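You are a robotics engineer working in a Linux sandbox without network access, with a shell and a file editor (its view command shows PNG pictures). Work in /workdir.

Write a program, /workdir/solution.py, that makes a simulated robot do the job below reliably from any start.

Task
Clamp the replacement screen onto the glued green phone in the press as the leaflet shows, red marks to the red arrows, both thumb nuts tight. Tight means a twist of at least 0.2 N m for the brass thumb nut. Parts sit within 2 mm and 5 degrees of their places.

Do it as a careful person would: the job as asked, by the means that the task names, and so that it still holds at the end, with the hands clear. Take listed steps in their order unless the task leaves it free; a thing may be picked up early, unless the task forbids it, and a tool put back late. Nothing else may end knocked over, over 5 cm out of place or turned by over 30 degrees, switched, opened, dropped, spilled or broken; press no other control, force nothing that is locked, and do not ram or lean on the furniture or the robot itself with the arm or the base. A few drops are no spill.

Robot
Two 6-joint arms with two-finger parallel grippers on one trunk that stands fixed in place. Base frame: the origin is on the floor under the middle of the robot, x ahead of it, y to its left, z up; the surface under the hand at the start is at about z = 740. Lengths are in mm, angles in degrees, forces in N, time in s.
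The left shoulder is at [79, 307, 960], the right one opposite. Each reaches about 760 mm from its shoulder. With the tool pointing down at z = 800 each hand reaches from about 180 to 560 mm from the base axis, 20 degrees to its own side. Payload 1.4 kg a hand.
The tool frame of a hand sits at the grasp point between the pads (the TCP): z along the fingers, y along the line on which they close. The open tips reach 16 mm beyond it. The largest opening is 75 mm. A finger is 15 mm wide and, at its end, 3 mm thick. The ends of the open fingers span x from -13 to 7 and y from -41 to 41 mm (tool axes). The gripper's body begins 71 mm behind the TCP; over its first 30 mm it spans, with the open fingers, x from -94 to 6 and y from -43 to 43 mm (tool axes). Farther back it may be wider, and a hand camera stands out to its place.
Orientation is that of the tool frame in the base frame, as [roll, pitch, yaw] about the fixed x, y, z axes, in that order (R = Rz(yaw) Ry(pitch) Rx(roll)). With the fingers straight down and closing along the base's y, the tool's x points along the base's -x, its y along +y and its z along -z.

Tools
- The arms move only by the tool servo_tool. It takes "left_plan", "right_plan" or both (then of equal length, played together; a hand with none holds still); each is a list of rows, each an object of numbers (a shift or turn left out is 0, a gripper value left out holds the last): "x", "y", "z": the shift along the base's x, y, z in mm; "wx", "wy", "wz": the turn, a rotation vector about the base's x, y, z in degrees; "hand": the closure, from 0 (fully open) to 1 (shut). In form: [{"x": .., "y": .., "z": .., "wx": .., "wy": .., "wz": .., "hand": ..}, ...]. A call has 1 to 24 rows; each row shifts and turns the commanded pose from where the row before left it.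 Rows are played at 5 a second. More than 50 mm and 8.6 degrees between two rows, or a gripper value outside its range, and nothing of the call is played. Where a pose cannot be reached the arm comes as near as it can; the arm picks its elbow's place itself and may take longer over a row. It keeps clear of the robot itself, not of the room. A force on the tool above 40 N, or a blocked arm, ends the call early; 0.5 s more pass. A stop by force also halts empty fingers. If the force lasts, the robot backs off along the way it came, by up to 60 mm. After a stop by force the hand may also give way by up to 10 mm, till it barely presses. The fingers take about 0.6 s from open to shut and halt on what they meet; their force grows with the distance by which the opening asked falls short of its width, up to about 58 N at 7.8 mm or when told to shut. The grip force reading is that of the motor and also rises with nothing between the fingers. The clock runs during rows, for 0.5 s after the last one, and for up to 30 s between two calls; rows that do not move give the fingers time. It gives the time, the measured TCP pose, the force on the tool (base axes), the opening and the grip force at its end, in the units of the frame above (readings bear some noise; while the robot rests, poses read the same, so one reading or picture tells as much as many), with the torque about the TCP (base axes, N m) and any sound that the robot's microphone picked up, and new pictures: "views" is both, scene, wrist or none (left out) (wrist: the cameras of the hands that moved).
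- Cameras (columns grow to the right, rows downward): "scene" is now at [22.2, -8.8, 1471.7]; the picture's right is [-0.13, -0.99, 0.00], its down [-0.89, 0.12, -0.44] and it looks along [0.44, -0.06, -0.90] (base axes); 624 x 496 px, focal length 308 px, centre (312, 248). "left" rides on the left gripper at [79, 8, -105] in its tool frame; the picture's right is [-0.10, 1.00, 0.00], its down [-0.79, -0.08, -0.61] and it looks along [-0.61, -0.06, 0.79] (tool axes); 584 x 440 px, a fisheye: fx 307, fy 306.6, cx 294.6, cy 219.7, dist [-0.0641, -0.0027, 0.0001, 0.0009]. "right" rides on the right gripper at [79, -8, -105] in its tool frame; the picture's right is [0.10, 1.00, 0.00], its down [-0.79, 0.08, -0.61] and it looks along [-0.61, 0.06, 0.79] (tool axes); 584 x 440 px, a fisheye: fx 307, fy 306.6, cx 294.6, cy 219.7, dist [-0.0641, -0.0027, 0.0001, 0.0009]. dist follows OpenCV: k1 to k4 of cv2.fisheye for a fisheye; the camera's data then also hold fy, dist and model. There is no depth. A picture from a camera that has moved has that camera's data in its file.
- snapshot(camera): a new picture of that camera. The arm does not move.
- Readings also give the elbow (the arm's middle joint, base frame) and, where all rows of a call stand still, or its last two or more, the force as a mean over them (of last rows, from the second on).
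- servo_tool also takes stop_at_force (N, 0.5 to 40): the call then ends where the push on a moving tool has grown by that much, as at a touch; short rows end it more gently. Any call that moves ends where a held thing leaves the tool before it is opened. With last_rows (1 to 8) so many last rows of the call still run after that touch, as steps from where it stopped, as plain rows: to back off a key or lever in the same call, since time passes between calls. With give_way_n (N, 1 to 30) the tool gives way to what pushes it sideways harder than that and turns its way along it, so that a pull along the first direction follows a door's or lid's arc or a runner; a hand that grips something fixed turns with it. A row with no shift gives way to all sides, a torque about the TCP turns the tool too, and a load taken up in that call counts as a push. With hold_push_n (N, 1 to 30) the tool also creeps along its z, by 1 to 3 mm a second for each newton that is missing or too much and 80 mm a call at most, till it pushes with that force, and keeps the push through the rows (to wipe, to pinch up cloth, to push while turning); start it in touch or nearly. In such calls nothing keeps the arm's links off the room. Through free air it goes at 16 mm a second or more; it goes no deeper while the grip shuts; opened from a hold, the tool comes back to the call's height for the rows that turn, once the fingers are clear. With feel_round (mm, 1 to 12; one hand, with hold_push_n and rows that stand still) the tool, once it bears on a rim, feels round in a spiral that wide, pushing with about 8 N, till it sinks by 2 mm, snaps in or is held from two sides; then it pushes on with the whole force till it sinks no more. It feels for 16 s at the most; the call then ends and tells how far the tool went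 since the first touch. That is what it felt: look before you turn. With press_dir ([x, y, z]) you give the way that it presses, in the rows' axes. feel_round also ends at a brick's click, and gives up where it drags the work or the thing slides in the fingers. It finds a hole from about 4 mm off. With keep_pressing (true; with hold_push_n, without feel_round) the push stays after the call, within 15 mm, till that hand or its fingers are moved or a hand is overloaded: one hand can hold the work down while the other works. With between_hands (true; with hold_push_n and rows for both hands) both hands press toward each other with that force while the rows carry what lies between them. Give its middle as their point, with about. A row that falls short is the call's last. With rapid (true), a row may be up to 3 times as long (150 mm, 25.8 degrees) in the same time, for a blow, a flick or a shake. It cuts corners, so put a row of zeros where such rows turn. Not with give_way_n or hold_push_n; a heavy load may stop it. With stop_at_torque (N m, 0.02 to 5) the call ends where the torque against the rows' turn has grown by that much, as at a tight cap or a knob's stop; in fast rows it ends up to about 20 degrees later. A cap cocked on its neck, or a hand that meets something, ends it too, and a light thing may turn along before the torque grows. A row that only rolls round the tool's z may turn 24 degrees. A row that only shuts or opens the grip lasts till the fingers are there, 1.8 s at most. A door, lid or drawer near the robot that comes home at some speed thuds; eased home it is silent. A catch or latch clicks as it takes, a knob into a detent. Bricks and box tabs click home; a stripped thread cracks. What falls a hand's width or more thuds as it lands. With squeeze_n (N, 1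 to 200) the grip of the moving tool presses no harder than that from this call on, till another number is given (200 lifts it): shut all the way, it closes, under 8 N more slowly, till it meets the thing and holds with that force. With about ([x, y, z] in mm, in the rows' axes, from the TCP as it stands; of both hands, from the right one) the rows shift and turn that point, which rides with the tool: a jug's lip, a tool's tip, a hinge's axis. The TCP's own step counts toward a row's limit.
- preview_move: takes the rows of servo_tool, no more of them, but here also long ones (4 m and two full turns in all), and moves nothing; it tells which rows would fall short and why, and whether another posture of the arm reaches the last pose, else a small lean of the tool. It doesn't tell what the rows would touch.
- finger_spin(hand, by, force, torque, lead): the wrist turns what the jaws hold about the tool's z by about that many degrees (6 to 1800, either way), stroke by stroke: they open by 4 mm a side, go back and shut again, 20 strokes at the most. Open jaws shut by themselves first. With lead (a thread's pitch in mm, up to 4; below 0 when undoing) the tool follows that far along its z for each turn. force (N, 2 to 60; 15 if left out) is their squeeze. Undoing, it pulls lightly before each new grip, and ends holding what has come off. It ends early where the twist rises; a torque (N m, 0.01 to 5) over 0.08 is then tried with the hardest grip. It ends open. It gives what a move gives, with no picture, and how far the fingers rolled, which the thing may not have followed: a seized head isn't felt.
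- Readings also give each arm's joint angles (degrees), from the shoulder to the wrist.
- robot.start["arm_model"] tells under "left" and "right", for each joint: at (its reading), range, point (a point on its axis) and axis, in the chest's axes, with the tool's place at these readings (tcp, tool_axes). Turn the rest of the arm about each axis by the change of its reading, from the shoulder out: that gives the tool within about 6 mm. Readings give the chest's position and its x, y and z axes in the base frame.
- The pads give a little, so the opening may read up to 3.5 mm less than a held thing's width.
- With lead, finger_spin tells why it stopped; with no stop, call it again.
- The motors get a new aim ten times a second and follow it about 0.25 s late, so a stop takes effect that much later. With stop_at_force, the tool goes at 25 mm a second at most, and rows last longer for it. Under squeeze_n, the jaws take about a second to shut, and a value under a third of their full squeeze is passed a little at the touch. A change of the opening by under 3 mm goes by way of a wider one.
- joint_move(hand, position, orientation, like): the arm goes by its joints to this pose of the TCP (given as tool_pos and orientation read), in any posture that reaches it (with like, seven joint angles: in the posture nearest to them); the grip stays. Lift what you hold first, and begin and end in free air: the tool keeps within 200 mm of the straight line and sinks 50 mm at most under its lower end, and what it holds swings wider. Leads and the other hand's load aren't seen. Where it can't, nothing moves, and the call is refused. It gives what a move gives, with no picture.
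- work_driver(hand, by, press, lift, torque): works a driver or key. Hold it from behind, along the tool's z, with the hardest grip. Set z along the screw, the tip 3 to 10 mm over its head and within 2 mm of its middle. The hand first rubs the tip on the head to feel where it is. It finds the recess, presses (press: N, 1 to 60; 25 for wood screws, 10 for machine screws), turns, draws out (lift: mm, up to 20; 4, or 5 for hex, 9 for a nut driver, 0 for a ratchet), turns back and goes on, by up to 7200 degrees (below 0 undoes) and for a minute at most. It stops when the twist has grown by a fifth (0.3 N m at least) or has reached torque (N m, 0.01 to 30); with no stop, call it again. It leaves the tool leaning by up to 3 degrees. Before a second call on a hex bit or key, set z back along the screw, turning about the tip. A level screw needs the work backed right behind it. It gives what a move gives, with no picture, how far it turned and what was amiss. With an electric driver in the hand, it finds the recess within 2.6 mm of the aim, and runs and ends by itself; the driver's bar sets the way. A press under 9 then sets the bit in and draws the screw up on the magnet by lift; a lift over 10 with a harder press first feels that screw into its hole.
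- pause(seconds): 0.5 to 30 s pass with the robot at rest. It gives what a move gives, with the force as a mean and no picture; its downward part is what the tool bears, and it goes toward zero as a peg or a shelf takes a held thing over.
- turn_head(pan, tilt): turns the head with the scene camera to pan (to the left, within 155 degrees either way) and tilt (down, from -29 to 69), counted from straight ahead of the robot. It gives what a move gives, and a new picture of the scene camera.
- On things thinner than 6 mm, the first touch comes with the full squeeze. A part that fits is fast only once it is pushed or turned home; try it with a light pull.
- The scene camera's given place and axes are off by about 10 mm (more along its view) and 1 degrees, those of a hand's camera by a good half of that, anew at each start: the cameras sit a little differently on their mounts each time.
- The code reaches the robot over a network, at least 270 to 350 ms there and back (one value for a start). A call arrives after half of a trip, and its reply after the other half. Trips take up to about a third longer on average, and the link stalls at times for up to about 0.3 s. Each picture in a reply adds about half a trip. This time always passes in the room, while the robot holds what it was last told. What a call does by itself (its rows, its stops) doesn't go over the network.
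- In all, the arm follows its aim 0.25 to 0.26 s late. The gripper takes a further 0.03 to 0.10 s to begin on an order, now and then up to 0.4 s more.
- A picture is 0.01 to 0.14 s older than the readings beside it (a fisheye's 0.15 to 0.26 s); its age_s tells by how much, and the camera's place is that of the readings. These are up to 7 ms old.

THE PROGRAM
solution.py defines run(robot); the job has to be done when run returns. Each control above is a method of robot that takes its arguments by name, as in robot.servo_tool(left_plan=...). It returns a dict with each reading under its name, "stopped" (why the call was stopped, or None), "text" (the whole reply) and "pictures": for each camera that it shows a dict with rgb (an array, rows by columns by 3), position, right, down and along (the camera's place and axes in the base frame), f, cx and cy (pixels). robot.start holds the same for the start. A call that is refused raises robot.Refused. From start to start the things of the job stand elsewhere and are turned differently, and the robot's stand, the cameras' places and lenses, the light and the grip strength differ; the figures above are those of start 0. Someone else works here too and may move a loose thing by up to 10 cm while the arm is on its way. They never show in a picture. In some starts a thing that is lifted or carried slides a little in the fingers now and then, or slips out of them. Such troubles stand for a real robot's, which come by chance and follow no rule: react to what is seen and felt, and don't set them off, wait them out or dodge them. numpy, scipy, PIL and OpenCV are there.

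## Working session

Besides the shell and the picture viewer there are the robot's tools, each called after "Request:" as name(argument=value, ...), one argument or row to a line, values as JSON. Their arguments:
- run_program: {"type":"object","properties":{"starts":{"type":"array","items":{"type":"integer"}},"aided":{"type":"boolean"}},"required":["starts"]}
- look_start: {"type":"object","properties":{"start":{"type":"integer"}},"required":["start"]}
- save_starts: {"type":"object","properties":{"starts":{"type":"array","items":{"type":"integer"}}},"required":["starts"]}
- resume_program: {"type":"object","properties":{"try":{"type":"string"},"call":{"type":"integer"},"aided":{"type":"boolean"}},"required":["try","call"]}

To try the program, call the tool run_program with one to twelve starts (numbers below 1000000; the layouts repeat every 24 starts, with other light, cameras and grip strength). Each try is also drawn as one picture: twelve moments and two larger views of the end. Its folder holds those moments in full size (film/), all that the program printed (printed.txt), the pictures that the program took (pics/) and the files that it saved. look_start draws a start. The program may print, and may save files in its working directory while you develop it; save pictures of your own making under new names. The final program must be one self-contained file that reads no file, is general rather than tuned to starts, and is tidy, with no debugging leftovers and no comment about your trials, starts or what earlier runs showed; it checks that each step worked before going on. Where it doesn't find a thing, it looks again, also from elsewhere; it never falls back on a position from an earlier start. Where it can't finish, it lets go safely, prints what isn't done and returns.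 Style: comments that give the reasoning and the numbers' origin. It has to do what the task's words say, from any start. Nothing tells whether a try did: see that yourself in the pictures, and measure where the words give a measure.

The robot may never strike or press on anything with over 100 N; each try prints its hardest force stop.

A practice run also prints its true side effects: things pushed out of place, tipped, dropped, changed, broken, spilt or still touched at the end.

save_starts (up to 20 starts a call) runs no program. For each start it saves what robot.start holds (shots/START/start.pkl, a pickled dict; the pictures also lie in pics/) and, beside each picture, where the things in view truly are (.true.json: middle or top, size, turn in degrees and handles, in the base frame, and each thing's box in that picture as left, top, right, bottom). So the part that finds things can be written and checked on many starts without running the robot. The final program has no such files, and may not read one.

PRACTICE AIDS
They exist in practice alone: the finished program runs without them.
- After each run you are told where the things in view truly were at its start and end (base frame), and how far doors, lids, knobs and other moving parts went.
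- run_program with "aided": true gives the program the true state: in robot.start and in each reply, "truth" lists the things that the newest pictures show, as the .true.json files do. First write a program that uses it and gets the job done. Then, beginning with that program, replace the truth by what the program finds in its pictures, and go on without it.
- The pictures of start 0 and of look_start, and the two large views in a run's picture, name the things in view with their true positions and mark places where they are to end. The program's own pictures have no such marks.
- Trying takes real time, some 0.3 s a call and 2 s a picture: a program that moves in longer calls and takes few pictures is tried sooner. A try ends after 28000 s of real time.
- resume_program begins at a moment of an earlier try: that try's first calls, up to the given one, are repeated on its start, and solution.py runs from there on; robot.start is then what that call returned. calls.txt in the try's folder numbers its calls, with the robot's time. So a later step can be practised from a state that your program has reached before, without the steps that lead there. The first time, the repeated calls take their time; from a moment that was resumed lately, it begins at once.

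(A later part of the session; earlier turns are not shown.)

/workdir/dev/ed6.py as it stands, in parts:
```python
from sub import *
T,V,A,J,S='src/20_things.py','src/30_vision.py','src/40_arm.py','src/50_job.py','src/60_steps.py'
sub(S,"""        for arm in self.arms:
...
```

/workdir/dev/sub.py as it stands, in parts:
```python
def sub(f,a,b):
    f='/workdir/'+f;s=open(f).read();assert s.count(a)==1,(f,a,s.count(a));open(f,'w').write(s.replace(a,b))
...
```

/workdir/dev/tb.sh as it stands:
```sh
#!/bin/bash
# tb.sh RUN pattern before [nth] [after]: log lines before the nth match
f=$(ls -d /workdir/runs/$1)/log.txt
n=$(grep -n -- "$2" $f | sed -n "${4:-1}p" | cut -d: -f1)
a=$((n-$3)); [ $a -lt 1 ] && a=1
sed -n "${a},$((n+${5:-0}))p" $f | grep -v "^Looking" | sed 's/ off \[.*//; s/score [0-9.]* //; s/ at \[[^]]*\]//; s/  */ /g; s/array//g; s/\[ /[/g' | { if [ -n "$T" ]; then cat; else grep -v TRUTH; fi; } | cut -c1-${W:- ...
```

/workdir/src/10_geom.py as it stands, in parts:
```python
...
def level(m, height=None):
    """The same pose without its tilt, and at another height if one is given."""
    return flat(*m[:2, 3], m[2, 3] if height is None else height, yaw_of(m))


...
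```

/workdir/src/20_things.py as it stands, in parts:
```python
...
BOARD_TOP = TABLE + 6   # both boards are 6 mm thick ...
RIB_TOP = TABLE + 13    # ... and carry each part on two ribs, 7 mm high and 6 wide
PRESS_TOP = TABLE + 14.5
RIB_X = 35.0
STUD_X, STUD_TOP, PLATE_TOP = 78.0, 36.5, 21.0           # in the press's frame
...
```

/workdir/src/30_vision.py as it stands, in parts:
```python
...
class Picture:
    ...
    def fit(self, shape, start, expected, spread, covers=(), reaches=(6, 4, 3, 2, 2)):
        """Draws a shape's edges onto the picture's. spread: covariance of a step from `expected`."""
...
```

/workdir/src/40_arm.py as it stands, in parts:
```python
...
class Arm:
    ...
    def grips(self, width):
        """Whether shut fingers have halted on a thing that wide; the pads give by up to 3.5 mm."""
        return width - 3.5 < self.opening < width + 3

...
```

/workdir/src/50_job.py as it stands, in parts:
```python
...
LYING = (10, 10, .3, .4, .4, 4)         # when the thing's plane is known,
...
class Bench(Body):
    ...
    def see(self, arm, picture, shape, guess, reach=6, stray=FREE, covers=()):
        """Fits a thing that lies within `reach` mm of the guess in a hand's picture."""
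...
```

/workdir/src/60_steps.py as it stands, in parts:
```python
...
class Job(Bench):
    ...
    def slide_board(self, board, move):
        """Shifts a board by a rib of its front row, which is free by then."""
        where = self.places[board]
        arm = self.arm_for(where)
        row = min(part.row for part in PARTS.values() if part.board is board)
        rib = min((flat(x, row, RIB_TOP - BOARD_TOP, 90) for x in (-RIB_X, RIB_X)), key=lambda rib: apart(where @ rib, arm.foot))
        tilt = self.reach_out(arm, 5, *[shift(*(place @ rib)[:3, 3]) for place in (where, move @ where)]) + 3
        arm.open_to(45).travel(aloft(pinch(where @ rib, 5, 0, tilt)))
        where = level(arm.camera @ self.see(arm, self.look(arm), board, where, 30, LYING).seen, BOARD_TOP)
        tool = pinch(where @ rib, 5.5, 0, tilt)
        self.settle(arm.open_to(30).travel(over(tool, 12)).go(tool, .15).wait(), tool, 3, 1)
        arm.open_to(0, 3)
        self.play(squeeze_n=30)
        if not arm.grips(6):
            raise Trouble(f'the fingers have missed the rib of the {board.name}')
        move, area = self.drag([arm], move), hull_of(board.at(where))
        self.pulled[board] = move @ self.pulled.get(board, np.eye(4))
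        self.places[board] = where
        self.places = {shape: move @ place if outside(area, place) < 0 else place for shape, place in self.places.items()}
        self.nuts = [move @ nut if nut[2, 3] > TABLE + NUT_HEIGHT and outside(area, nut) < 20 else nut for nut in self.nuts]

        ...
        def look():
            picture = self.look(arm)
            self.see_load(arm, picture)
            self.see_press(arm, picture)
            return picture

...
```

View /workdir/view/a.png

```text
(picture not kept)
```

```bash
cd /workdir && ls runs/035_start3/*.pkl runs/035_start3/film; dev/tb.sh 035_start3 "TROUBLE.*rib" 4 2; dev/tb.sh 035_start3 "TROUBLE.*rib" 3 3;  dev/tb.sh 035_start1 "TROUBLE.*rib" 3 2; sed -n 74,88p runs/035_start3/calls.txt; python - <<'EOF'
import cv2,glob,numpy as np
f=sorted(glob.glob('/workdir/runs/035_start3/film/*'))[6:10]
ims=[cv2.imread(x) for x in f];print(ims[0].shape)
ims=[cv2.resize(i[80:330,100:400],None,fx=2.2,fy=2.2) for i in ims]
cv2.imwrite('/workdir/view/a.png',np.vstack([np.hstack(ims[:2]),np.hstack(ims[2:])]))
EOF
```

```text
runs/035_start3/log.pkl
runs/035_start3/order.pkl
runs/035_start3/s102.pkl
runs/035_start3/s108.pkl
runs/035_start3/s118.pkl
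runs/035_start3/s7.pkl
runs/035_start3/s74.pkl
runs/035_start3/s86.pkl
runs/035_start3/s92.pkl

runs/035_start3/film:
00_0s.png
01_18s.png
02_42s.png
03_58s.png
04_75s.png
05_94s.png
06_113s.png
07_142s.png
08_167s.png
09_208s.png
10_241s.png
11_255s.png
 see#94 l grey board share 1.00 hits 100 vs guess [-1.57 -4.24 -0.19 0.14 0.23 0.66]
 settle in 7 calls, to call 101 [-0.2 2.39 5.56 0.79 0.99 -0.13]
TROUBLE call 102 the fingers have missed the rib of the grey board | work lay slide_board
 settle in 7 calls, to call 117 [0.73 -1.22 8.29 0.04 0.53 -0.06]
TROUBLE call 118 the fingers have missed the rib of the grey board | work lay slide_board
 settle in 8 calls, to call 186 [0.06 -0.15 22.62 -0.15 0.35 0.03]
TROUBLE call 187 the fingers have missed the rib of the black board | work lay slide_board
74 127.7 s snapshot
75 134.0 s servo_tool
76 135.3 s servo_tool
77 135.6 s snapshot
78 142.0 s servo_tool
79 145.1 s servo_tool
80 146.3 s servo_tool
81 147.5 s servo_tool
82 148.8 s servo_tool
83 150.1 s servo_tool
84 151.4 s servo_tool
85 152.7 s servo_tool
86 155.3 s servo_tool
87 161.4 s servo_tool
88 165.3 s servo_tool
(400, 640, 3)
```

View /workdir/view/a.png

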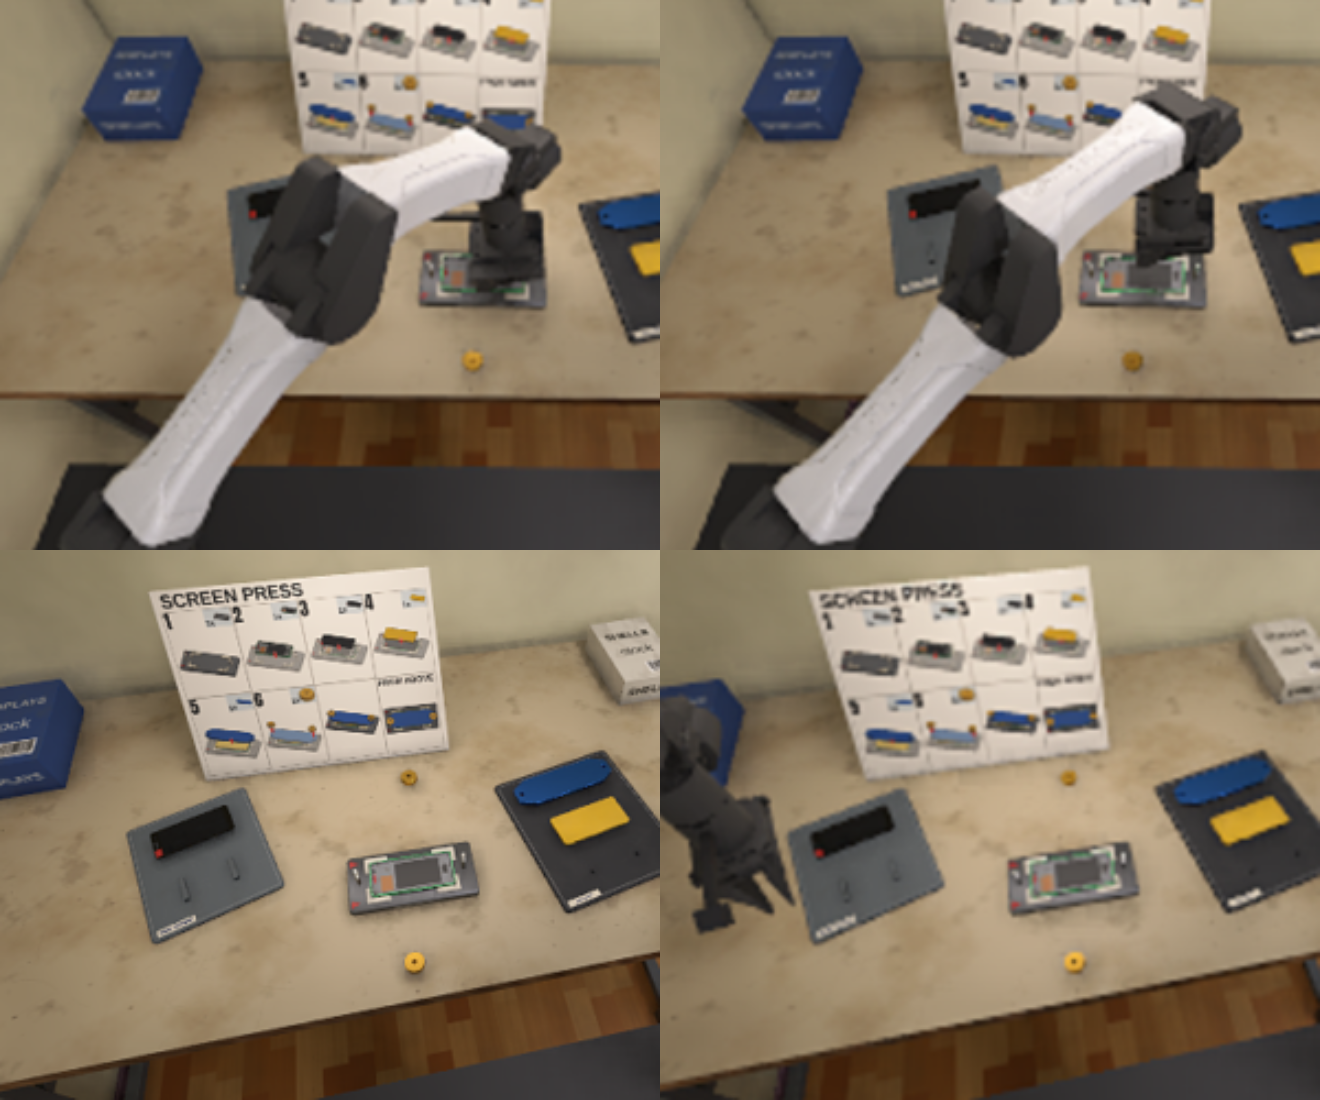

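```bash
cd /workdir && python - <<'EOF'
import sys;sys.path.insert(0,'dev')
from sub import *
sub('src/60_steps.py',"""        where = level(arm.camera @ self.see(arm, self.look(arm), board, where, 30, LYING).seen, BOARD_TOP)
""","""        fit = self.see(arm, self.look(arm), board, where, 30, LYING)
        where = level(arm.camera @ fit.seen, BOARD_TOP)
""")
sub('src/60_steps.py',"if not arm.grips(6):","if not arm.grips(RIB_WIDTH):")
sub('src/20_things.py',"RIB_X = 35.0","RIB_X, RIB_WIDTH = 35.5, 8.0")
sub('src/20_things.py',", 7 mm high and 6 wide",", 7 mm high")
EOF
W=150 dev/tb.sh 035_start5 "TROUBLE.*phone could" 62 | grep -v "see#.* press"; grep -h RESULT runs/035*/log.txt | sort | sed 's/  */ /g'
```

```text
 see#38 l phone share 0.92 hits 282 vs guess [0.06 0.1 0.4 0.25 0.38 0.5 ]
 see#40 l phone share 0.95 hits 291 vs guess [0.04 0.11 -0.05 0.02 0.01 0.02]
 settle in 7 calls, to call 47 [-0.59 -0.6 1.22 -0.17 -0.5 0.01]
 see#48 l phone share 0.91 hits 279 vs guess [0.02 0.09 -0.03 -0.05 -0.09 0.01]
misfit [1.09 -1.67 6.42 0.51 -0.03 -0.09] 2.076231041610574 [5.3 -2.5 -2.7]
 settle in 6 calls, to call 54 [1.7 -0.02 -0.42 -0.16 -0.83 -0.14]
 see#55 l phone share 0.91 hits 282 vs guess [0. 0.1 -0. 0.01 0. 0.04]
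misfit [1.83 1.06 6.87 1.13 0.06 -0.31] 2.302764316703598 [-4.9 3.4 -0.2]
 settle in 6 calls, to call 61 [-0.83 0.41 -2. 0.41 -0.5 0.01]
 see#62 l phone share 0.92 hits 284 vs guess [-0.02 0.08 0.01 -0.02 0.02 -0.01]
misfit [-0.26 -1.17 4.28 0.68 0.57 -0.17] 1.3696945213250213 [1.3 -0.8 -2. ]
 settle in 6 calls, to call 68 [0.21 -0.29 -0.47 -0.25 -0.64 -0. ]
 see#69 l phone share 0.94 hits 288 vs guess [0. 0.09 -0.01 0.02 -0.01 0.06]
misfit [0.08 -0.23 5.81 0.58 -0.1 0.1 ] 0.3395489731262574 [0.7 -0.3 -1. ]
 settle in 2 calls, to call 71 [0.05 -0.38 2.9 -0.2 -0.26 -0.17]
 see#72 l phone share 0.94 hits 290 vs guess [-0.05 0.09 0.05 0. 0.04 -0.02]
lowered [0.61 0.12 3.82 0.42 -0.09 -0.09] 4.114417798092736 [-3.6 1.1 2.1]
 settle in 7 calls, to call 79 [-0.93 1. 0.79 -0.06 0.12 -0.17]
 see#80 l phone share 0.94 hits 288 vs guess [-0.01 0.09 -0.02 -0.01 -0.14 0.05]
misfit [-0.83 -0.94 7. -0. -0.11 -0.22] 1.4394941935813999 [-0.6 0.5 -2.2]
 settle in 6 calls, to call 86 [-2.79 0.51 -2.91 0.02 -0.05 -0.36]
 see#87 l phone share 0.91 hits 279 vs guess [0.02 0.09 -0.04 -0.04 0.06 0. ]
misfit [-1.89 -1.42 3.85 0.19 0.05 -0.05] 2.394421898671748 [-0.7 1.2 0.8]
 settle in 5 calls, to call 92 [-0.01 0.06 -1.45 -0.2 -0.47 -0.34]
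 see#93 l phone share 0.93 hits 284 vs guess [-0.04 0.09 0.04 0.02 0.04 0.05]
misfit [-0.48 -0.19 5.25 0.49 -0.22 -0.24] 0.6588091677157338 [-3.7 2.2 -0.2]
 settle in 2 calls, to call 95 [1.24 -1.57 3.62 -0.27 -0.24 0.24]
 see#96 l phone share 0.93 hits 284 vs guess [0.02 0.11 -0.03 0.04 -0.02 0.02]
lowered [1.16 1.45 3.84 0.29 -0.17 0.19] 4.151627501649702 [-4.1 3.1 1.6]
 settle in 4 calls, to call 100 [-0.19 -0.32 0.95 -0.13 -0.18 -0.16]
 see#101 l phone share 0.95 hits 290 vs guess [-0.03 0.1 0.02 -0.03 -0.01 0.01]
misfit [0.12 -0.53 6.95 0.06 -0.01 -0.08] 0.62520195814503 [2.5 -2.5 -0.2]
 settle in 2 calls, to call 103 [0.43 -1.25 3.02 -0.33 -0.39 -0.02]
 see#104 l phone share 0.93 hits 286 vs guess [-0.03 0.09 0. 0.06 -0.23 0.05]
lowered [1.45 0.96 3.77 0.57 -0.56 0.1 ] 4.620291930610884 [0. -0.6 3.3]
 settle in 3 calls, to call 107 [-0.26 -0.02 -1.04 -0.33 -0.34 -0.07]
 see#108 l phone share 0.93 hits 284 vs guess [0.03 0.09 -0.06 -0.03 -0.03 -0.01]
misfit [-0.08 -0.96 4.91 0.29 -0.29 -0.26] 1.2406306775001432 [0.4 0.2 -1.3]
 settle in 1 calls, to call 109 [-0.16 -0.12 -0.65 -0.35 -0.45 -0.05]
 see#110 l phone share 0.94 hits 290 vs guess [-0.03 0.09 0.02 -0.03 0.02 0.02]
misfit [0.3 -0.58 5.46 0.29 -0.34 -0.05] 0.7019027489776121 [-0.6 -0.5 -1.5]
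 settle in 2 calls, to call 112 [0.24 -2.02 2.85 -0.26 -0.44 -0.07]
 see#113 l phone share 0.92 hits 282 vs guess [-0.01 0.08 -0.01 0.1 -0.2 0.05]
lowered [1.46 1.09 3.74 0.5 -0.57 0.17] 4.569608527511864 [-7. 5. 1.8]
TROUBLE call 113 the phone could not be lined up | work lay place_part
RESULT pad [-0.09 -0.25 -0.89 0.18 0.2 0.1 ]
RESULT pad [-0.2 0.4 -1.09 0.21 0.21 -0.15]
RESULT pad [-0.41 -0.31 -0.78 -0.02 -0.07 -0.13]
RESULT pad [-0.45 -0.37 -1.2 -0.12 0.55 -0.14]
RESULT pad [-0.51 -0.2 -1.11 -0.15 -0.1 0.15]
RESULT pad [-0.58 -0.14 -1.08 -0.09 0.09 -0.03]
RESULT pad [-0.68 -0.43 -1.33 0.29 0.3 -0.03]
RESULT pad [-0.73 -0.13 -0.95 0.21 -0.03 0. ]
RESULT phone [ 0.03 0.09 0.78 -0.02 -0.13 0.25]
RESULT phone [ 0.1 0.28 0.54 0.09 -0.23 -0.01]
RESULT phone [ 0.13 -0.44 0.76 0.1 -0.15 0.08]
RESULT phone [ 0.16 0.08 0.54 0.08 -0.24 0.13]
RESULT phone [ 0.17 -0.29 0.42 -0.05 -0.01 -0.01]
RESULT phone [ 0.2 0.2 0.23 0.07 -0.24 0.09]
RESULT phone [-0.04 0. 0.63 -0.05 -0.17 0.04]
RESULT phone [-0.22 -0.1 0.35 0.06 -0.26 0.03]
RESULT phone [-0.29 0.17 0.57 0.19 -0.2 0.07]
RESULT phone [-0.4 0.02 0.56 -0.01 -0.14 -0.22]
RESULT phone [-0.45 -0.49 0.43 0.1 -0.19 0.1 ]
RESULT phone [-0.53 -0.51 0.47 -0. -0.19 0.05]
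RESULT plate [ 0.08 0.1 1.04 -0.72 0.09 0.11]
RESULT plate [ 0.56 0.64 1.08 -0.26 -0.02 -0.15]
RESULT plate [ 0.93 0.67 0.72 -0.4 0.18 -0.08]
RESULT plate [ 0.99 -0.59 0.81 0.22 0.28 -0.05]
RESULT plate [ 1.05 -0.51 0.76 -0.15 0.25 -0.21]
RESULT screen [ 0.11 0.44 -0.02 0.01 -0.04 0.17]
RESULT screen [-0.12 0.65 -0.02 0.01 -0.04 0.55]
RESULT screen [-0.14 -0.23 -0.03 0.01 -0.05 0.52]
RESULT screen [-0.16 1.04 -0.02 0.01 -0.04 0.43]
RESULT screen [-0.36 0.87 -0.01 -0. -0.02 0.27]
RESULT screen [-0.42 0.5 -0.02 0.01 -0.04 -0.27]
RESULT screen [-0.6 -0.22 -0.02 0.02 -0.04 0.41]
RESULT screen [-0.68 0.95 -0.03 0.01 -0.05 0.39]
```

```bash
cd /workdir && wc -l src/*.py && cat src/10_geom.py src/20_things.py
```

```text
  108 src/10_geom.py
  156 src/20_things.py
  162 src/30_vision.py
  252 src/40_arm.py
  275 src/50_job.py
  408 src/60_steps.py
   17 src/70_run.py
 1378 total
import itertools
from collections import namedtuple

import cv2
import numpy as np
from scipy.spatial.transform import Rotation


class Trouble(Exception):
    """A step did not work out; the text says what was seen or felt."""


# ---------------------------------------------------------------- poses
# A pose is a 4x4 matrix. A "step" is six numbers: a shift (mm) and a rotation vector (degrees).

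def pose(place=(0, 0, 0), axes=np.eye(3)):
    m = np.eye(4)
    m[:3, :3], m[:3, 3] = axes, place
    return m


def shift(x=0.0, y=0.0, z=0.0):
    return pose((x, y, z))


def turn(axis, degrees):
    c, s = np.cos(np.radians(degrees)), np.sin(np.radians(degrees))
    i, j = {'x': (1, 2), 'y': (2, 0), 'z': (0, 1)}[axis]
    m = np.eye(4)
    m[i, i], m[i, j], m[j, i], m[j, j] = c, -s, s, c
    return m


def inv(m):
    return pose(-m[:3, :3].T @ m[:3, 3], m[:3, :3].T)


def carry(m, points):
    return np.asarray(points, float) @ m[:3, :3].T + m[:3, 3]


def from_step(step):
    return pose(step[:3], Rotation.from_rotvec(step[3:], degrees=True).as_matrix())


def to_step(m):
    return np.r_[m[:3, 3], Rotation.from_matrix(m[:3, :3]).as_rotvec(degrees=True)]


def step_map(m):
    """The matrix that rewrites a small step given in frame m as one in m's parent frame."""
    out = np.kron(np.eye(2), m[:3, :3])
    out[:3, 3:] = np.radians(np.cross(m[:3, 3], m[:3, :3].T).T)
    return out


def slopes_of(function, at):
    """The Jacobian, by small differences."""
    return np.array([function(at + step) - function(at) for step in np.eye(len(at)) * .01]).T / .01


def yaw_of(m):
    return np.degrees(np.arctan2(m[1, 0], m[0, 0]))


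def tilt_of(m):
    return np.degrees(np.arccos(np.clip(m[2, 2], -1, 1)))


def flat(x, y, z, yaw=0.0):
    return shift(x, y, z) @ turn('z', yaw)


def level(m, height=None):
    """The same pose without its tilt, and at another height if one is given."""
    return flat(*m[:2, 3], m[2, 3] if height is None else height, yaw_of(m))


def wrap(degrees):
    return (degrees + 180) % 360 - 180


def apart(a, b):
    """Level distance between two poses."""
    return float(np.hypot(*(a[:2, 3] - b[:2, 3])))


def direction(a, b):
    """The yaw that points from one pose to another."""
    x, y = b[:2, 3] - a[:2, 3]
    return np.degrees(np.arctan2(y, x))


def on_plane(plane, eye, thing):
    """Where, in a plane's x and y, the line of sight to a thing passes through it."""
    eye, thing = (inv(plane) @ eye)[:3, 3], (inv(plane) @ thing)[:3, 3]
    return (eye + (thing - eye) * eye[2] / (eye[2] - thing[2]))[:2]


def hull_of(*clouds):
    """The area, seen from above, that some point clouds span."""
    return cv2.convexHull(np.vstack(clouds)[:, :2].astype('f4'))


def outside(area, place):
    """How far a pose lies outside an area; below 0 within it."""
    return -cv2.pointPolygonTest(area, place[:2, 3].tolist(), True)

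# ---------------------------------------------------------------- the things
# Sizes were measured in close pictures. Each thing's frame has its origin in the middle of its
# top face and x along its length; the red marks and the red arrows are at the -x end.

TABLE = 740.0           # height of the table, as the robot's description gives it
BOARD_TOP = TABLE + 6   # both boards are 6 mm thick ...
RIB_TOP = TABLE + 13    # ... and carry each part on two ribs, 7 mm high
PRESS_TOP = TABLE + 14.5
RIB_X, RIB_WIDTH = 35.5, 8.0
STUD_X, STUD_TOP, PLATE_TOP = 78.0, 36.5, 21.0           # in the press's frame
NUT_RADIUS, NUT_HEIGHT, NUT_HEAD = 13.6, 15.0, 10.5     # a knurled head on a narrower hub

# An outline is looked for in the mix of red, green and blue in which its inside is the brighter.
MIXES = {'light': (.33, .33, .33), 'dark': (-.4, -.4, -.2), 'red': (1, -.5, -.5), 'green': (-.5, 1, -.5),
         'not green': (.5, -1, .5), 'yellow': (.5, .5, -1), 'blue': (-1, 0, 1), 'not blue': (0, -.5, -.5),
         'glass': (-.4, -.4, -.2), 'brass': (.5, .5, -1), 'steel': (1, 0, -1)}
GLASS, BRASS, STEEL = map(list(MIXES).index, ('glass', 'brass', 'steel'))


def mixed(rgb, mix):
    grey = rgb @ np.array(list(MIXES.values())[mix], 'f4')
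    if mix not in (BRASS, STEEL):
        return grey
    # Bare metal mirrors the room, from near black to near white: only its hue is to be trusted.
    return (np.maximum if mix == BRASS else np.minimum)(grey, 0) * 170 / (rgb.max(-1) + 30)


def box(x0, x1, y0, y1, radius=0.0):
    """Corners of a rectangle, anticlockwise, rounded if a radius is given."""
    r = radius
    middles = [(x1 - r, y1 - r), (x0 + r, y1 - r), (x0 + r, y0 + r), (x1 - r, y0 + r)]
    return np.array([(x + r * np.cos(a), y + r * np.sin(a)) for k, (x, y) in enumerate(middles)
                     for a in np.radians(90 * k + np.linspace(0, 90, 4 if r else 1))])


def circle(x, y, radius, corners=12):
    a = np.linspace(0, 2 * np.pi, corners, endpoint=False)
    return (x, y) + radius / np.cos(np.pi / corners) * np.c_[np.cos(a), np.sin(a)]


def outline(corners, mix, z=0.0, wall=0.0, spacing=3.0):
    """Sample points along a level outline: place, direction, mix, height of the wall below."""
    corners = np.array(corners, float)
    if cv2.contourArea(corners.astype('f4'), True) < 0:
        corners = corners[::-1]
    samples = []
    for a, b in zip(corners, np.roll(corners, -1, 0)):
        length = np.linalg.norm(b - a)
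        count = max(1, int(length / spacing))
        for t in (np.arange(count) + .5) / count:
            samples.append([*(a + t * (b - a)), z, *(b - a) / length, 0, list(MIXES).index(mix), wall])
    return samples


class Shape:
    """What the cameras can see of a thing: its rim, its thickness and its edges."""

    def __init__(self, name, rim, height, samples):
        self.name, self.rim, self.height = name, np.array(rim, float), height
        self.length, self.width = np.ptp(self.rim, axis=0)
        samples = np.array(samples, float)
        self.points, self.along = samples[:, :3], samples[:, 3:6]
        self.mix, self.wall = samples[:, 6].astype(int), samples[:, 7]

    def at(self, place):
        """The thing's body, as a point cloud, when it has that pose."""
        top = np.array(outline(self.rim, 'light', spacing=6))[:, :3]
        return carry(place, np.r_[top, top - (0, 0, self.height)])


def press_shape():
    rim = box(-95, 95, -46, 46, 6)
    edges = outline(rim, 'dark', -.7, 14, 6)
    corner = np.array([(34, 37.5), (68, 37.5), (68, 12.5), (63, 12.5), (63, 30.5), (34, 30.5)])
    for side in (-1, 1):
        edges += outline(corner * (1, side), 'light', 4) + outline(corner * (-1, side), 'light', 4)
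        edges += outline([(-91, 28.2 * side), (-91, 39.8 * side), (-78.4, 34 * side)], 'red', .1)
    return Shape('press', rim, 15, edges)


def phone_shape():
    rim = box(-62, 62, -29.5, 29.5, 7)
    return Shape('phone', rim, 7,
                 outline(rim, 'green', 0, 6) + outline(box(-60.2, 60.2, -27.7, 27.7, 5), 'not green', -.7)
                 + outline(box(-46.3, -29.2, -22.8, 2.9), 'red', -2.2) + outline(box(-56.8, -53.1, -7, 7), 'red', -2.2)
                 + outline(box(-24.5, 41.7, -21.8, 21.8), 'dark', -2.2) + outline(box(46, 52.6, -7, 7), 'dark', -2.2))


def screen_shapes():
    """The whole screen, and only its red mark, slit and lens, which show on any background."""
    rim = box(-60, 60, -27.5, 27.5, 5)
    marks = (outline(box(-58.1, -49.45, -23.4, -10.7), 'red', spacing=1.5)
             + outline(box(-55, -53.35, -6.4, 6.4), 'light', spacing=1.5)
             + outline(circle(-54.15, 14.75, 1.3), 'light'))
    return Shape('screen', rim, 2, outline(rim, 'glass', 0, 2) + marks), Shape("screen's mark", rim, 2, marks)


def pad_shape():
    rim = box(-59, 59, -27, 27, 5)
    return Shape('pad', rim, 6, outline(rim, 'yellow', 0, 6))


def plate_shapes():
    """The whole plate, and only its rim, for when studs or nuts hide the holes."""
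    half = np.array([(61.3, -26.9), (87.7, -13), (87.7, 13), (61.3, 26.9)])
    rim = np.r_[half, -half]
    holes = [outline(circle(x, 0, 4), 'not blue') for x in (-STUD_X, STUD_X)]
    edges = outline(rim, 'blue', 0, 8)
    return Shape('plate', rim, 8, edges + holes[0] + holes[1]), Shape("plate's rim", rim, 8, edges)


def nut_shape(aslant=(0, 0)):
    """aslant: how far beside the head's top its foot appears, if both are to be drawn on one plane."""
    rim = circle(0, 0, NUT_RADIUS, 36)
    silhouette = cv2.convexHull(np.r_[rim, rim + aslant].astype('f4'))[:, 0]
    return Shape('nut', rim, NUT_HEIGHT, outline(silhouette, 'brass', -.4, NUT_HEAD) + outline(circle(0, 0, 3, 8), 'dark'))


def nut_top_shape():
    """Only the hole and the far rim, seen from -x: over the press the near wall mirrors the plate."""
    rim = circle(0, 0, NUT_RADIUS, 36)
    hole = np.array(outline(circle(0, 0, 2.8, 10), 'brass')) * (1, 1, 1, -1, -1, 1, 1, 1)
    return Shape("nut's top", rim, NUT_HEIGHT, [*hole, *(s for s in outline(rim, 'brass', -.4) if s[0] > -3)])


def stud_shape():
    """A stud as it shows against the plate, on an upright plane (y up) through its hole's near edge."""
    rim = np.r_[[(-3, 9)], circle(0, 3, 2.9)[6:], [(3, 3), (3, 9)]]
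    return Shape('stud', rim, 0, [sample for sample in outline(rim, 'steel', spacing=1) if sample[1] < 9])


def board_shape(name, length, width):
    rim = box(-length / 2, length / 2, -width / 2, width / 2, 8)
    return Shape(name, rim, 6, outline(rim, 'dark', -.5, 5, 6))


def finger_shape(opening):
    """The silhouette of both fingers in the tool frame: up the outside, over the tip, down the back."""
    line = np.array([(4.8, 24.9, -67), (7.2, 23.1, -50.1), (7, 7.5, -12.3), (6.9, 2.65, 15.8), (6, 0, 15.3),
                     (-4.4, 0, 15.4), (-16.7, -.1, 1), (-54.8, 2.5, -41)]) + (0, opening / 2, 0)
    samples = []
    for side in (1, -1):
        for a, b, count in zip(line * (1, side, 1), line[1:] * (1, side, 1), (5, 14, 14, 3, 4, 10, 14)):
            for t in np.linspace(0, 1, count + 4)[2:-2]:
                samples.append([*(a + t * (b - a)), *side * (b - a) / np.linalg.norm(b - a),
                                list(MIXES).index('dark'), 0])
    return Shape('fingers', line[:, :2], 0, samples)


PRESS, STUD, NUT, NUT_TOP = press_shape(), stud_shape(), nut_shape(), nut_top_shape()
PHONE, PAD = phone_shape(), pad_shape()
SCREEN, SCREEN_MARKS = screen_shapes()
PLATE, PLATE_RIM = plate_shapes()
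GREY_BOARD, BLACK_BOARD = board_shape('grey board', 190, 220), board_shape('black board', 220, 260)
```

```bash
cd /workdir && cat src/30_vision.py
```

```text
# ---------------------------------------------------------------- pictures

class Fit:
    """A thing's pose in a camera's frame, how sure it is, and how well the edges agree."""

    def __init__(self, seen, information, hits, visible):
        self.seen, self.information, self.hits = seen, information, hits
        self.share = hits / max(visible, 1)


class Picture:
    def __init__(self, shot):
        self.rgb = shot['rgb'].astype('f4')
        axes = np.array([shot['right'], shot['down'], shot['along']]).T
        self.camera = pose(shot['position'], Rotation.from_matrix(axes).as_matrix())
        self.focal = np.array([shot['f'], shot.get('fy', shot['f'])])
        self.centre = np.array([shot['cx'], shot['cy']])
        self.dist = shot.get('dist')
        # The lens blurs light, not grey values: only with the gamma undone does an edge stay put.
        self.light = 255 * (self.rgb / 255) ** 2.2
        self.hidden = np.ones(self.rgb.shape[:2], 'u1')
        self.hidden[3:-3, 3:-3] = 0
        if self.dist is not None:       # a fisheye's picture ends 300 px from its centre
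            rows, columns = np.indices(self.hidden.shape)
            self.hidden[np.hypot(columns - self.centre[0], rows - self.centre[1]) > 300] = 1

    def pixels(self, points):
        """Where points given in the camera's frame lie in the picture."""
        if self.dist is None:
            return points[..., :2] / np.maximum(points[..., 2:], 1) * self.focal + self.centre
        radius = np.linalg.norm(points[..., :2], axis=-1, keepdims=True) + 1e-9
        angle = np.arctan2(radius, points[..., 2:])
        bent = angle * np.polyval([*self.dist[::-1], 1], angle ** 2)
        return points[..., :2] / radius * bent * self.focal + self.centre

    @staticmethod
    def sample(image, pixels, how=cv2.INTER_LINEAR):
        return cv2.remap(image, pixels.astype('f4'), None, how, borderMode=cv2.BORDER_REPLICATE)

    def mask(self, covers):
        """The pixels that are lost to the picture's border or to bodies (point clouds) in the way."""
        hidden = np.zeros_like(self.hidden)
        for points in covers:
            cv2.fillConvexPoly(hidden, cv2.convexHull(self.pixels(points).round().astype('i4')), 1)
        return cv2.dilate(hidden, np.ones((5, 5), 'u1')) | self.hidden

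    def edges_of(self, shape, seen):
        """A shape's edges for this view: a wall that faces the camera shows its foot as well."""
        foot = shape.points - shape.wall[:, None] * (0, 0, 1)
        facing = ((inv(seen)[:3, 3] - shape.points) * np.cross(shape.along, (0, 0, 1))).sum(1) > 0
        top_px, normal = self.normals(seen, shape.points, shape.along)
        wall_px = facing * np.abs(((self.pixels(carry(seen, foot)) - top_px) * normal).sum(1))
        # The two edges of a wall under 3 px wide blur into one, about halfway down.
        blurred = (wall_px > 0) & (wall_px < 3)
        top = np.where(blurred[:, None], (shape.points + foot) / 2, shape.points)
        both = wall_px >= 3
        weight = np.where(blurred, 1 / (1 + wall_px ** 2), np.where(both, .5, 1))
        mirrored = both & (shape.mix == BRASS)      # nothing sure parts a brass wall from its top
        return (np.r_[top, foot[both]], np.r_[shape.along, shape.along[both]],
                np.r_[shape.mix, shape.mix[both]], np.r_[weight * ~mirrored, weight[both]])

    def normals(self, seen, points, along):
        px = self.pixels(carry(seen, points))
        d = self.pixels(carry(seen, points + .1 * along)) - px
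        return px, d[:, ::-1] * (-1, 1) / (np.linalg.norm(d, axis=1, keepdims=True) + 1e-9)

    def find_edges(self, px, normal, mix, reach):
        """Along each outward normal, the offset (px) of the nearest strong step, and if there is one."""
        ticks = np.arange(-reach - 3, reach + 3.1, .5)
        line = px[:, None] + ticks[None, :, None] * normal[:, None]
        sideways = (normal[:, ::-1] * (-1, 1))[:, None]
        grey, light = np.zeros((2, len(px), len(ticks)))
        for m in set(mix):
            for aside in (-1, 0, 1):    # three lines side by side average the grain away
                spots = (line + aside * sideways)[mix == m]
                grey[mix == m] += mixed(self.sample(self.rgb, spots, cv2.INTER_CUBIC), m) / 3
                light[mix == m] += mixed(self.sample(self.rgb if m >= BRASS else self.light, spots, cv2.INTER_CUBIC), m)
        glare = (mix == GLASS) & (grey[:, 0] < -200)        # where black glass mirrors a lamp
        grey[glare], light[glare] = -grey[glare], -light[glare]
        fall = grey[:, 4:-8] - grey[:, 8:-4]
        best = np.argmax(fall * np.exp(-.5 * (ticks[6:-6] / reach) ** 2), 1)
        rows = np.arange(len(px))
        near = best[:, None] + 6 + np.arange(-4, 5)
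        slope = light[rows[:, None], near - 1] - light[rows[:, None], near + 1]
        slope = np.maximum(slope - .4 * slope.max(1, keepdims=True), 1e-9)
        found = (fall[rows, best] > 4) & (best > 0) & (best < fall.shape[1] - 1)
        return (slope * ticks[near]).sum(1) / slope.sum(1), found

    def fit(self, shape, start, expected, spread, covers=(), reaches=(6, 4, 3, 2, 2)):
        """Draws a shape's edges onto the picture's. spread: covariance of a step from `expected`."""
        hidden, prior, seen = self.mask(covers), np.linalg.inv(spread), start
        for reach in reaches:
            points, along, mix, weight = self.edges_of(shape, seen)
            px, normal = self.normals(seen, points, along)
            visible = self.sample(hidden, px[None], cv2.INTER_NEAREST)[0] == 0
            offset, found = self.find_edges(px, normal, mix, reach)
            found &= visible
            slopes = np.array([((self.pixels(carry(seen @ from_step(step), points)) - px) * normal).sum(1)
                               for step in np.eye(6) * .01]).T / .01
            strayed, step = to_step(inv(expected) @ seen), np.zeros(6)
            for scale in np.geomspace(reach, reach / 5, 5):     # outliers lose their say by and by
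                say = found * weight / (1 + ((offset - slopes @ step) / scale) ** 2)
                information = slopes.T @ (slopes * say[:, None])
                step = np.linalg.solve(information + prior, slopes.T @ (say * offset) - prior @ strayed)
            seen = seen @ from_step(step)
        hit = found & (np.abs(offset - slopes @ step) < np.where(mix == BRASS, 1.6, .8))    # hues bleed
        return Fit(seen, information, weight[hit].sum(), weight[visible].sum())

    def from_above(self, plane, half_x, half_y, cell, covers=()):
        """The picture laid flat on a plane (given in the camera's frame); columns run along its x."""
        x, y = np.meshgrid(np.arange(-half_x, half_x, cell), np.arange(-half_y, half_y, cell))
        px = self.pixels(carry(plane, np.dstack([x, y, 0 * x])))
        return (self.sample(self.rgb, px, cv2.INTER_CUBIC),
                self.sample(self.mask(covers), px, cv2.INTER_NEAREST) == 0)

    def search(self, shape, plane, reach, yaws, cell, scales=(1,), covers=()):
        """Slides a shape's edges over a plane. Gives the best score (0 to 1) and its pose."""
        size = int(np.linalg.norm(shape.points[:, :2], axis=1).max() * max(scales) / cell) + 2
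        half = (np.ceil(np.array(reach) / cell) + size) * cell
        image, visible = self.from_above(plane, *half, cell, covers)
        used, slopes = sorted(set(shape.mix)), []
        for m in used:
            dy, dx = np.gradient(cv2.GaussianBlur(mixed(image, m), (0, 0), 1))
            # Above some 3 grey values a cell only the edge's direction counts, so the light doesn't.
            slopes += [(d * visible / np.sqrt(dx ** 2 + dy ** 2 + 9)).astype('f4') for d in (dx, dy)]
        layer = 2 * np.searchsorted(used, shape.mix)
        best = (-1, plane)
        for scale in scales:
            for yaw in yaws:
                column, row = (carry(turn('z', yaw), shape.points)[:, :2] * scale / cell + size).round().astype(int).T
                inward = carry(turn('z', yaw + 90), shape.along)
                pattern = np.zeros((len(slopes), 2 * size + 1, 2 * size + 1), 'f4')
                np.add.at(pattern, (layer, row, column), inward[:, 0])
                np.add.at(pattern, (layer + 1, row, column), inward[:, 1])
                scores = sum(cv2.matchTemplate(s, p, cv2.TM_CCORR) for s, p in zip(slopes, pattern))
                _, score, _, where = cv2.minMaxLoc(scores / len(layer))
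                if score > best[0]:
                    seen = plane @ flat(*((np.array(where) + size) * cell - half), 0, yaw)
                    seen[:3, 3] /= scale        # what looks larger is nearer
                    best = (score, seen)
        return best

    def nut_spots(self, plane, reach, covers=()):
        """Scores and poses of nut-sized discs that are yellower or brighter than all around them."""
        cell = 1.5
        image, visible = self.from_above(plane, *reach, cell, covers)
        red, green, blue = cv2.split(cv2.GaussianBlur(image, (0, 0), 2 / cell))
        looks = np.dstack([np.maximum(green - blue, 0) * 200 / (red + 30), np.minimum(red, green) * .6])

        def shifted(by):
            return np.roll(looks, np.round(by / cell).astype(int), (0, 1))

        steps = [np.maximum(shifted(8 * way) - shifted(21 * way), 0).sum(2) for way in circle(0, 0, 1)]
        hole = np.min([shifted(7 * way)[..., 1] for way in circle(0, 0, 1, 6)], 0) - looks[..., 1]
        # The leaflet shows nuts too, but on paper that is paler than the table.
        hue, light = np.median(looks[visible], 0)
        paper = cv2.blur(((looks[..., 0] < .6 * hue) & (looks[..., 1] > light)).astype('f4'), (60, 60))
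        scores = (np.sort(steps, 0)[:3].mean(0) + np.clip(hole, -15, 15)) * (visible & (red >= blue) & (paper < .25))
        peaks = np.argwhere((scores == cv2.dilate(scores, np.ones((25, 25)))) & (scores > 20))
        return sorted([(scores[tuple(peak)], plane @ shift(*(peak[::-1] * cell - reach))) for peak in peaks],
                      key=lambda spot: -spot[0])
```

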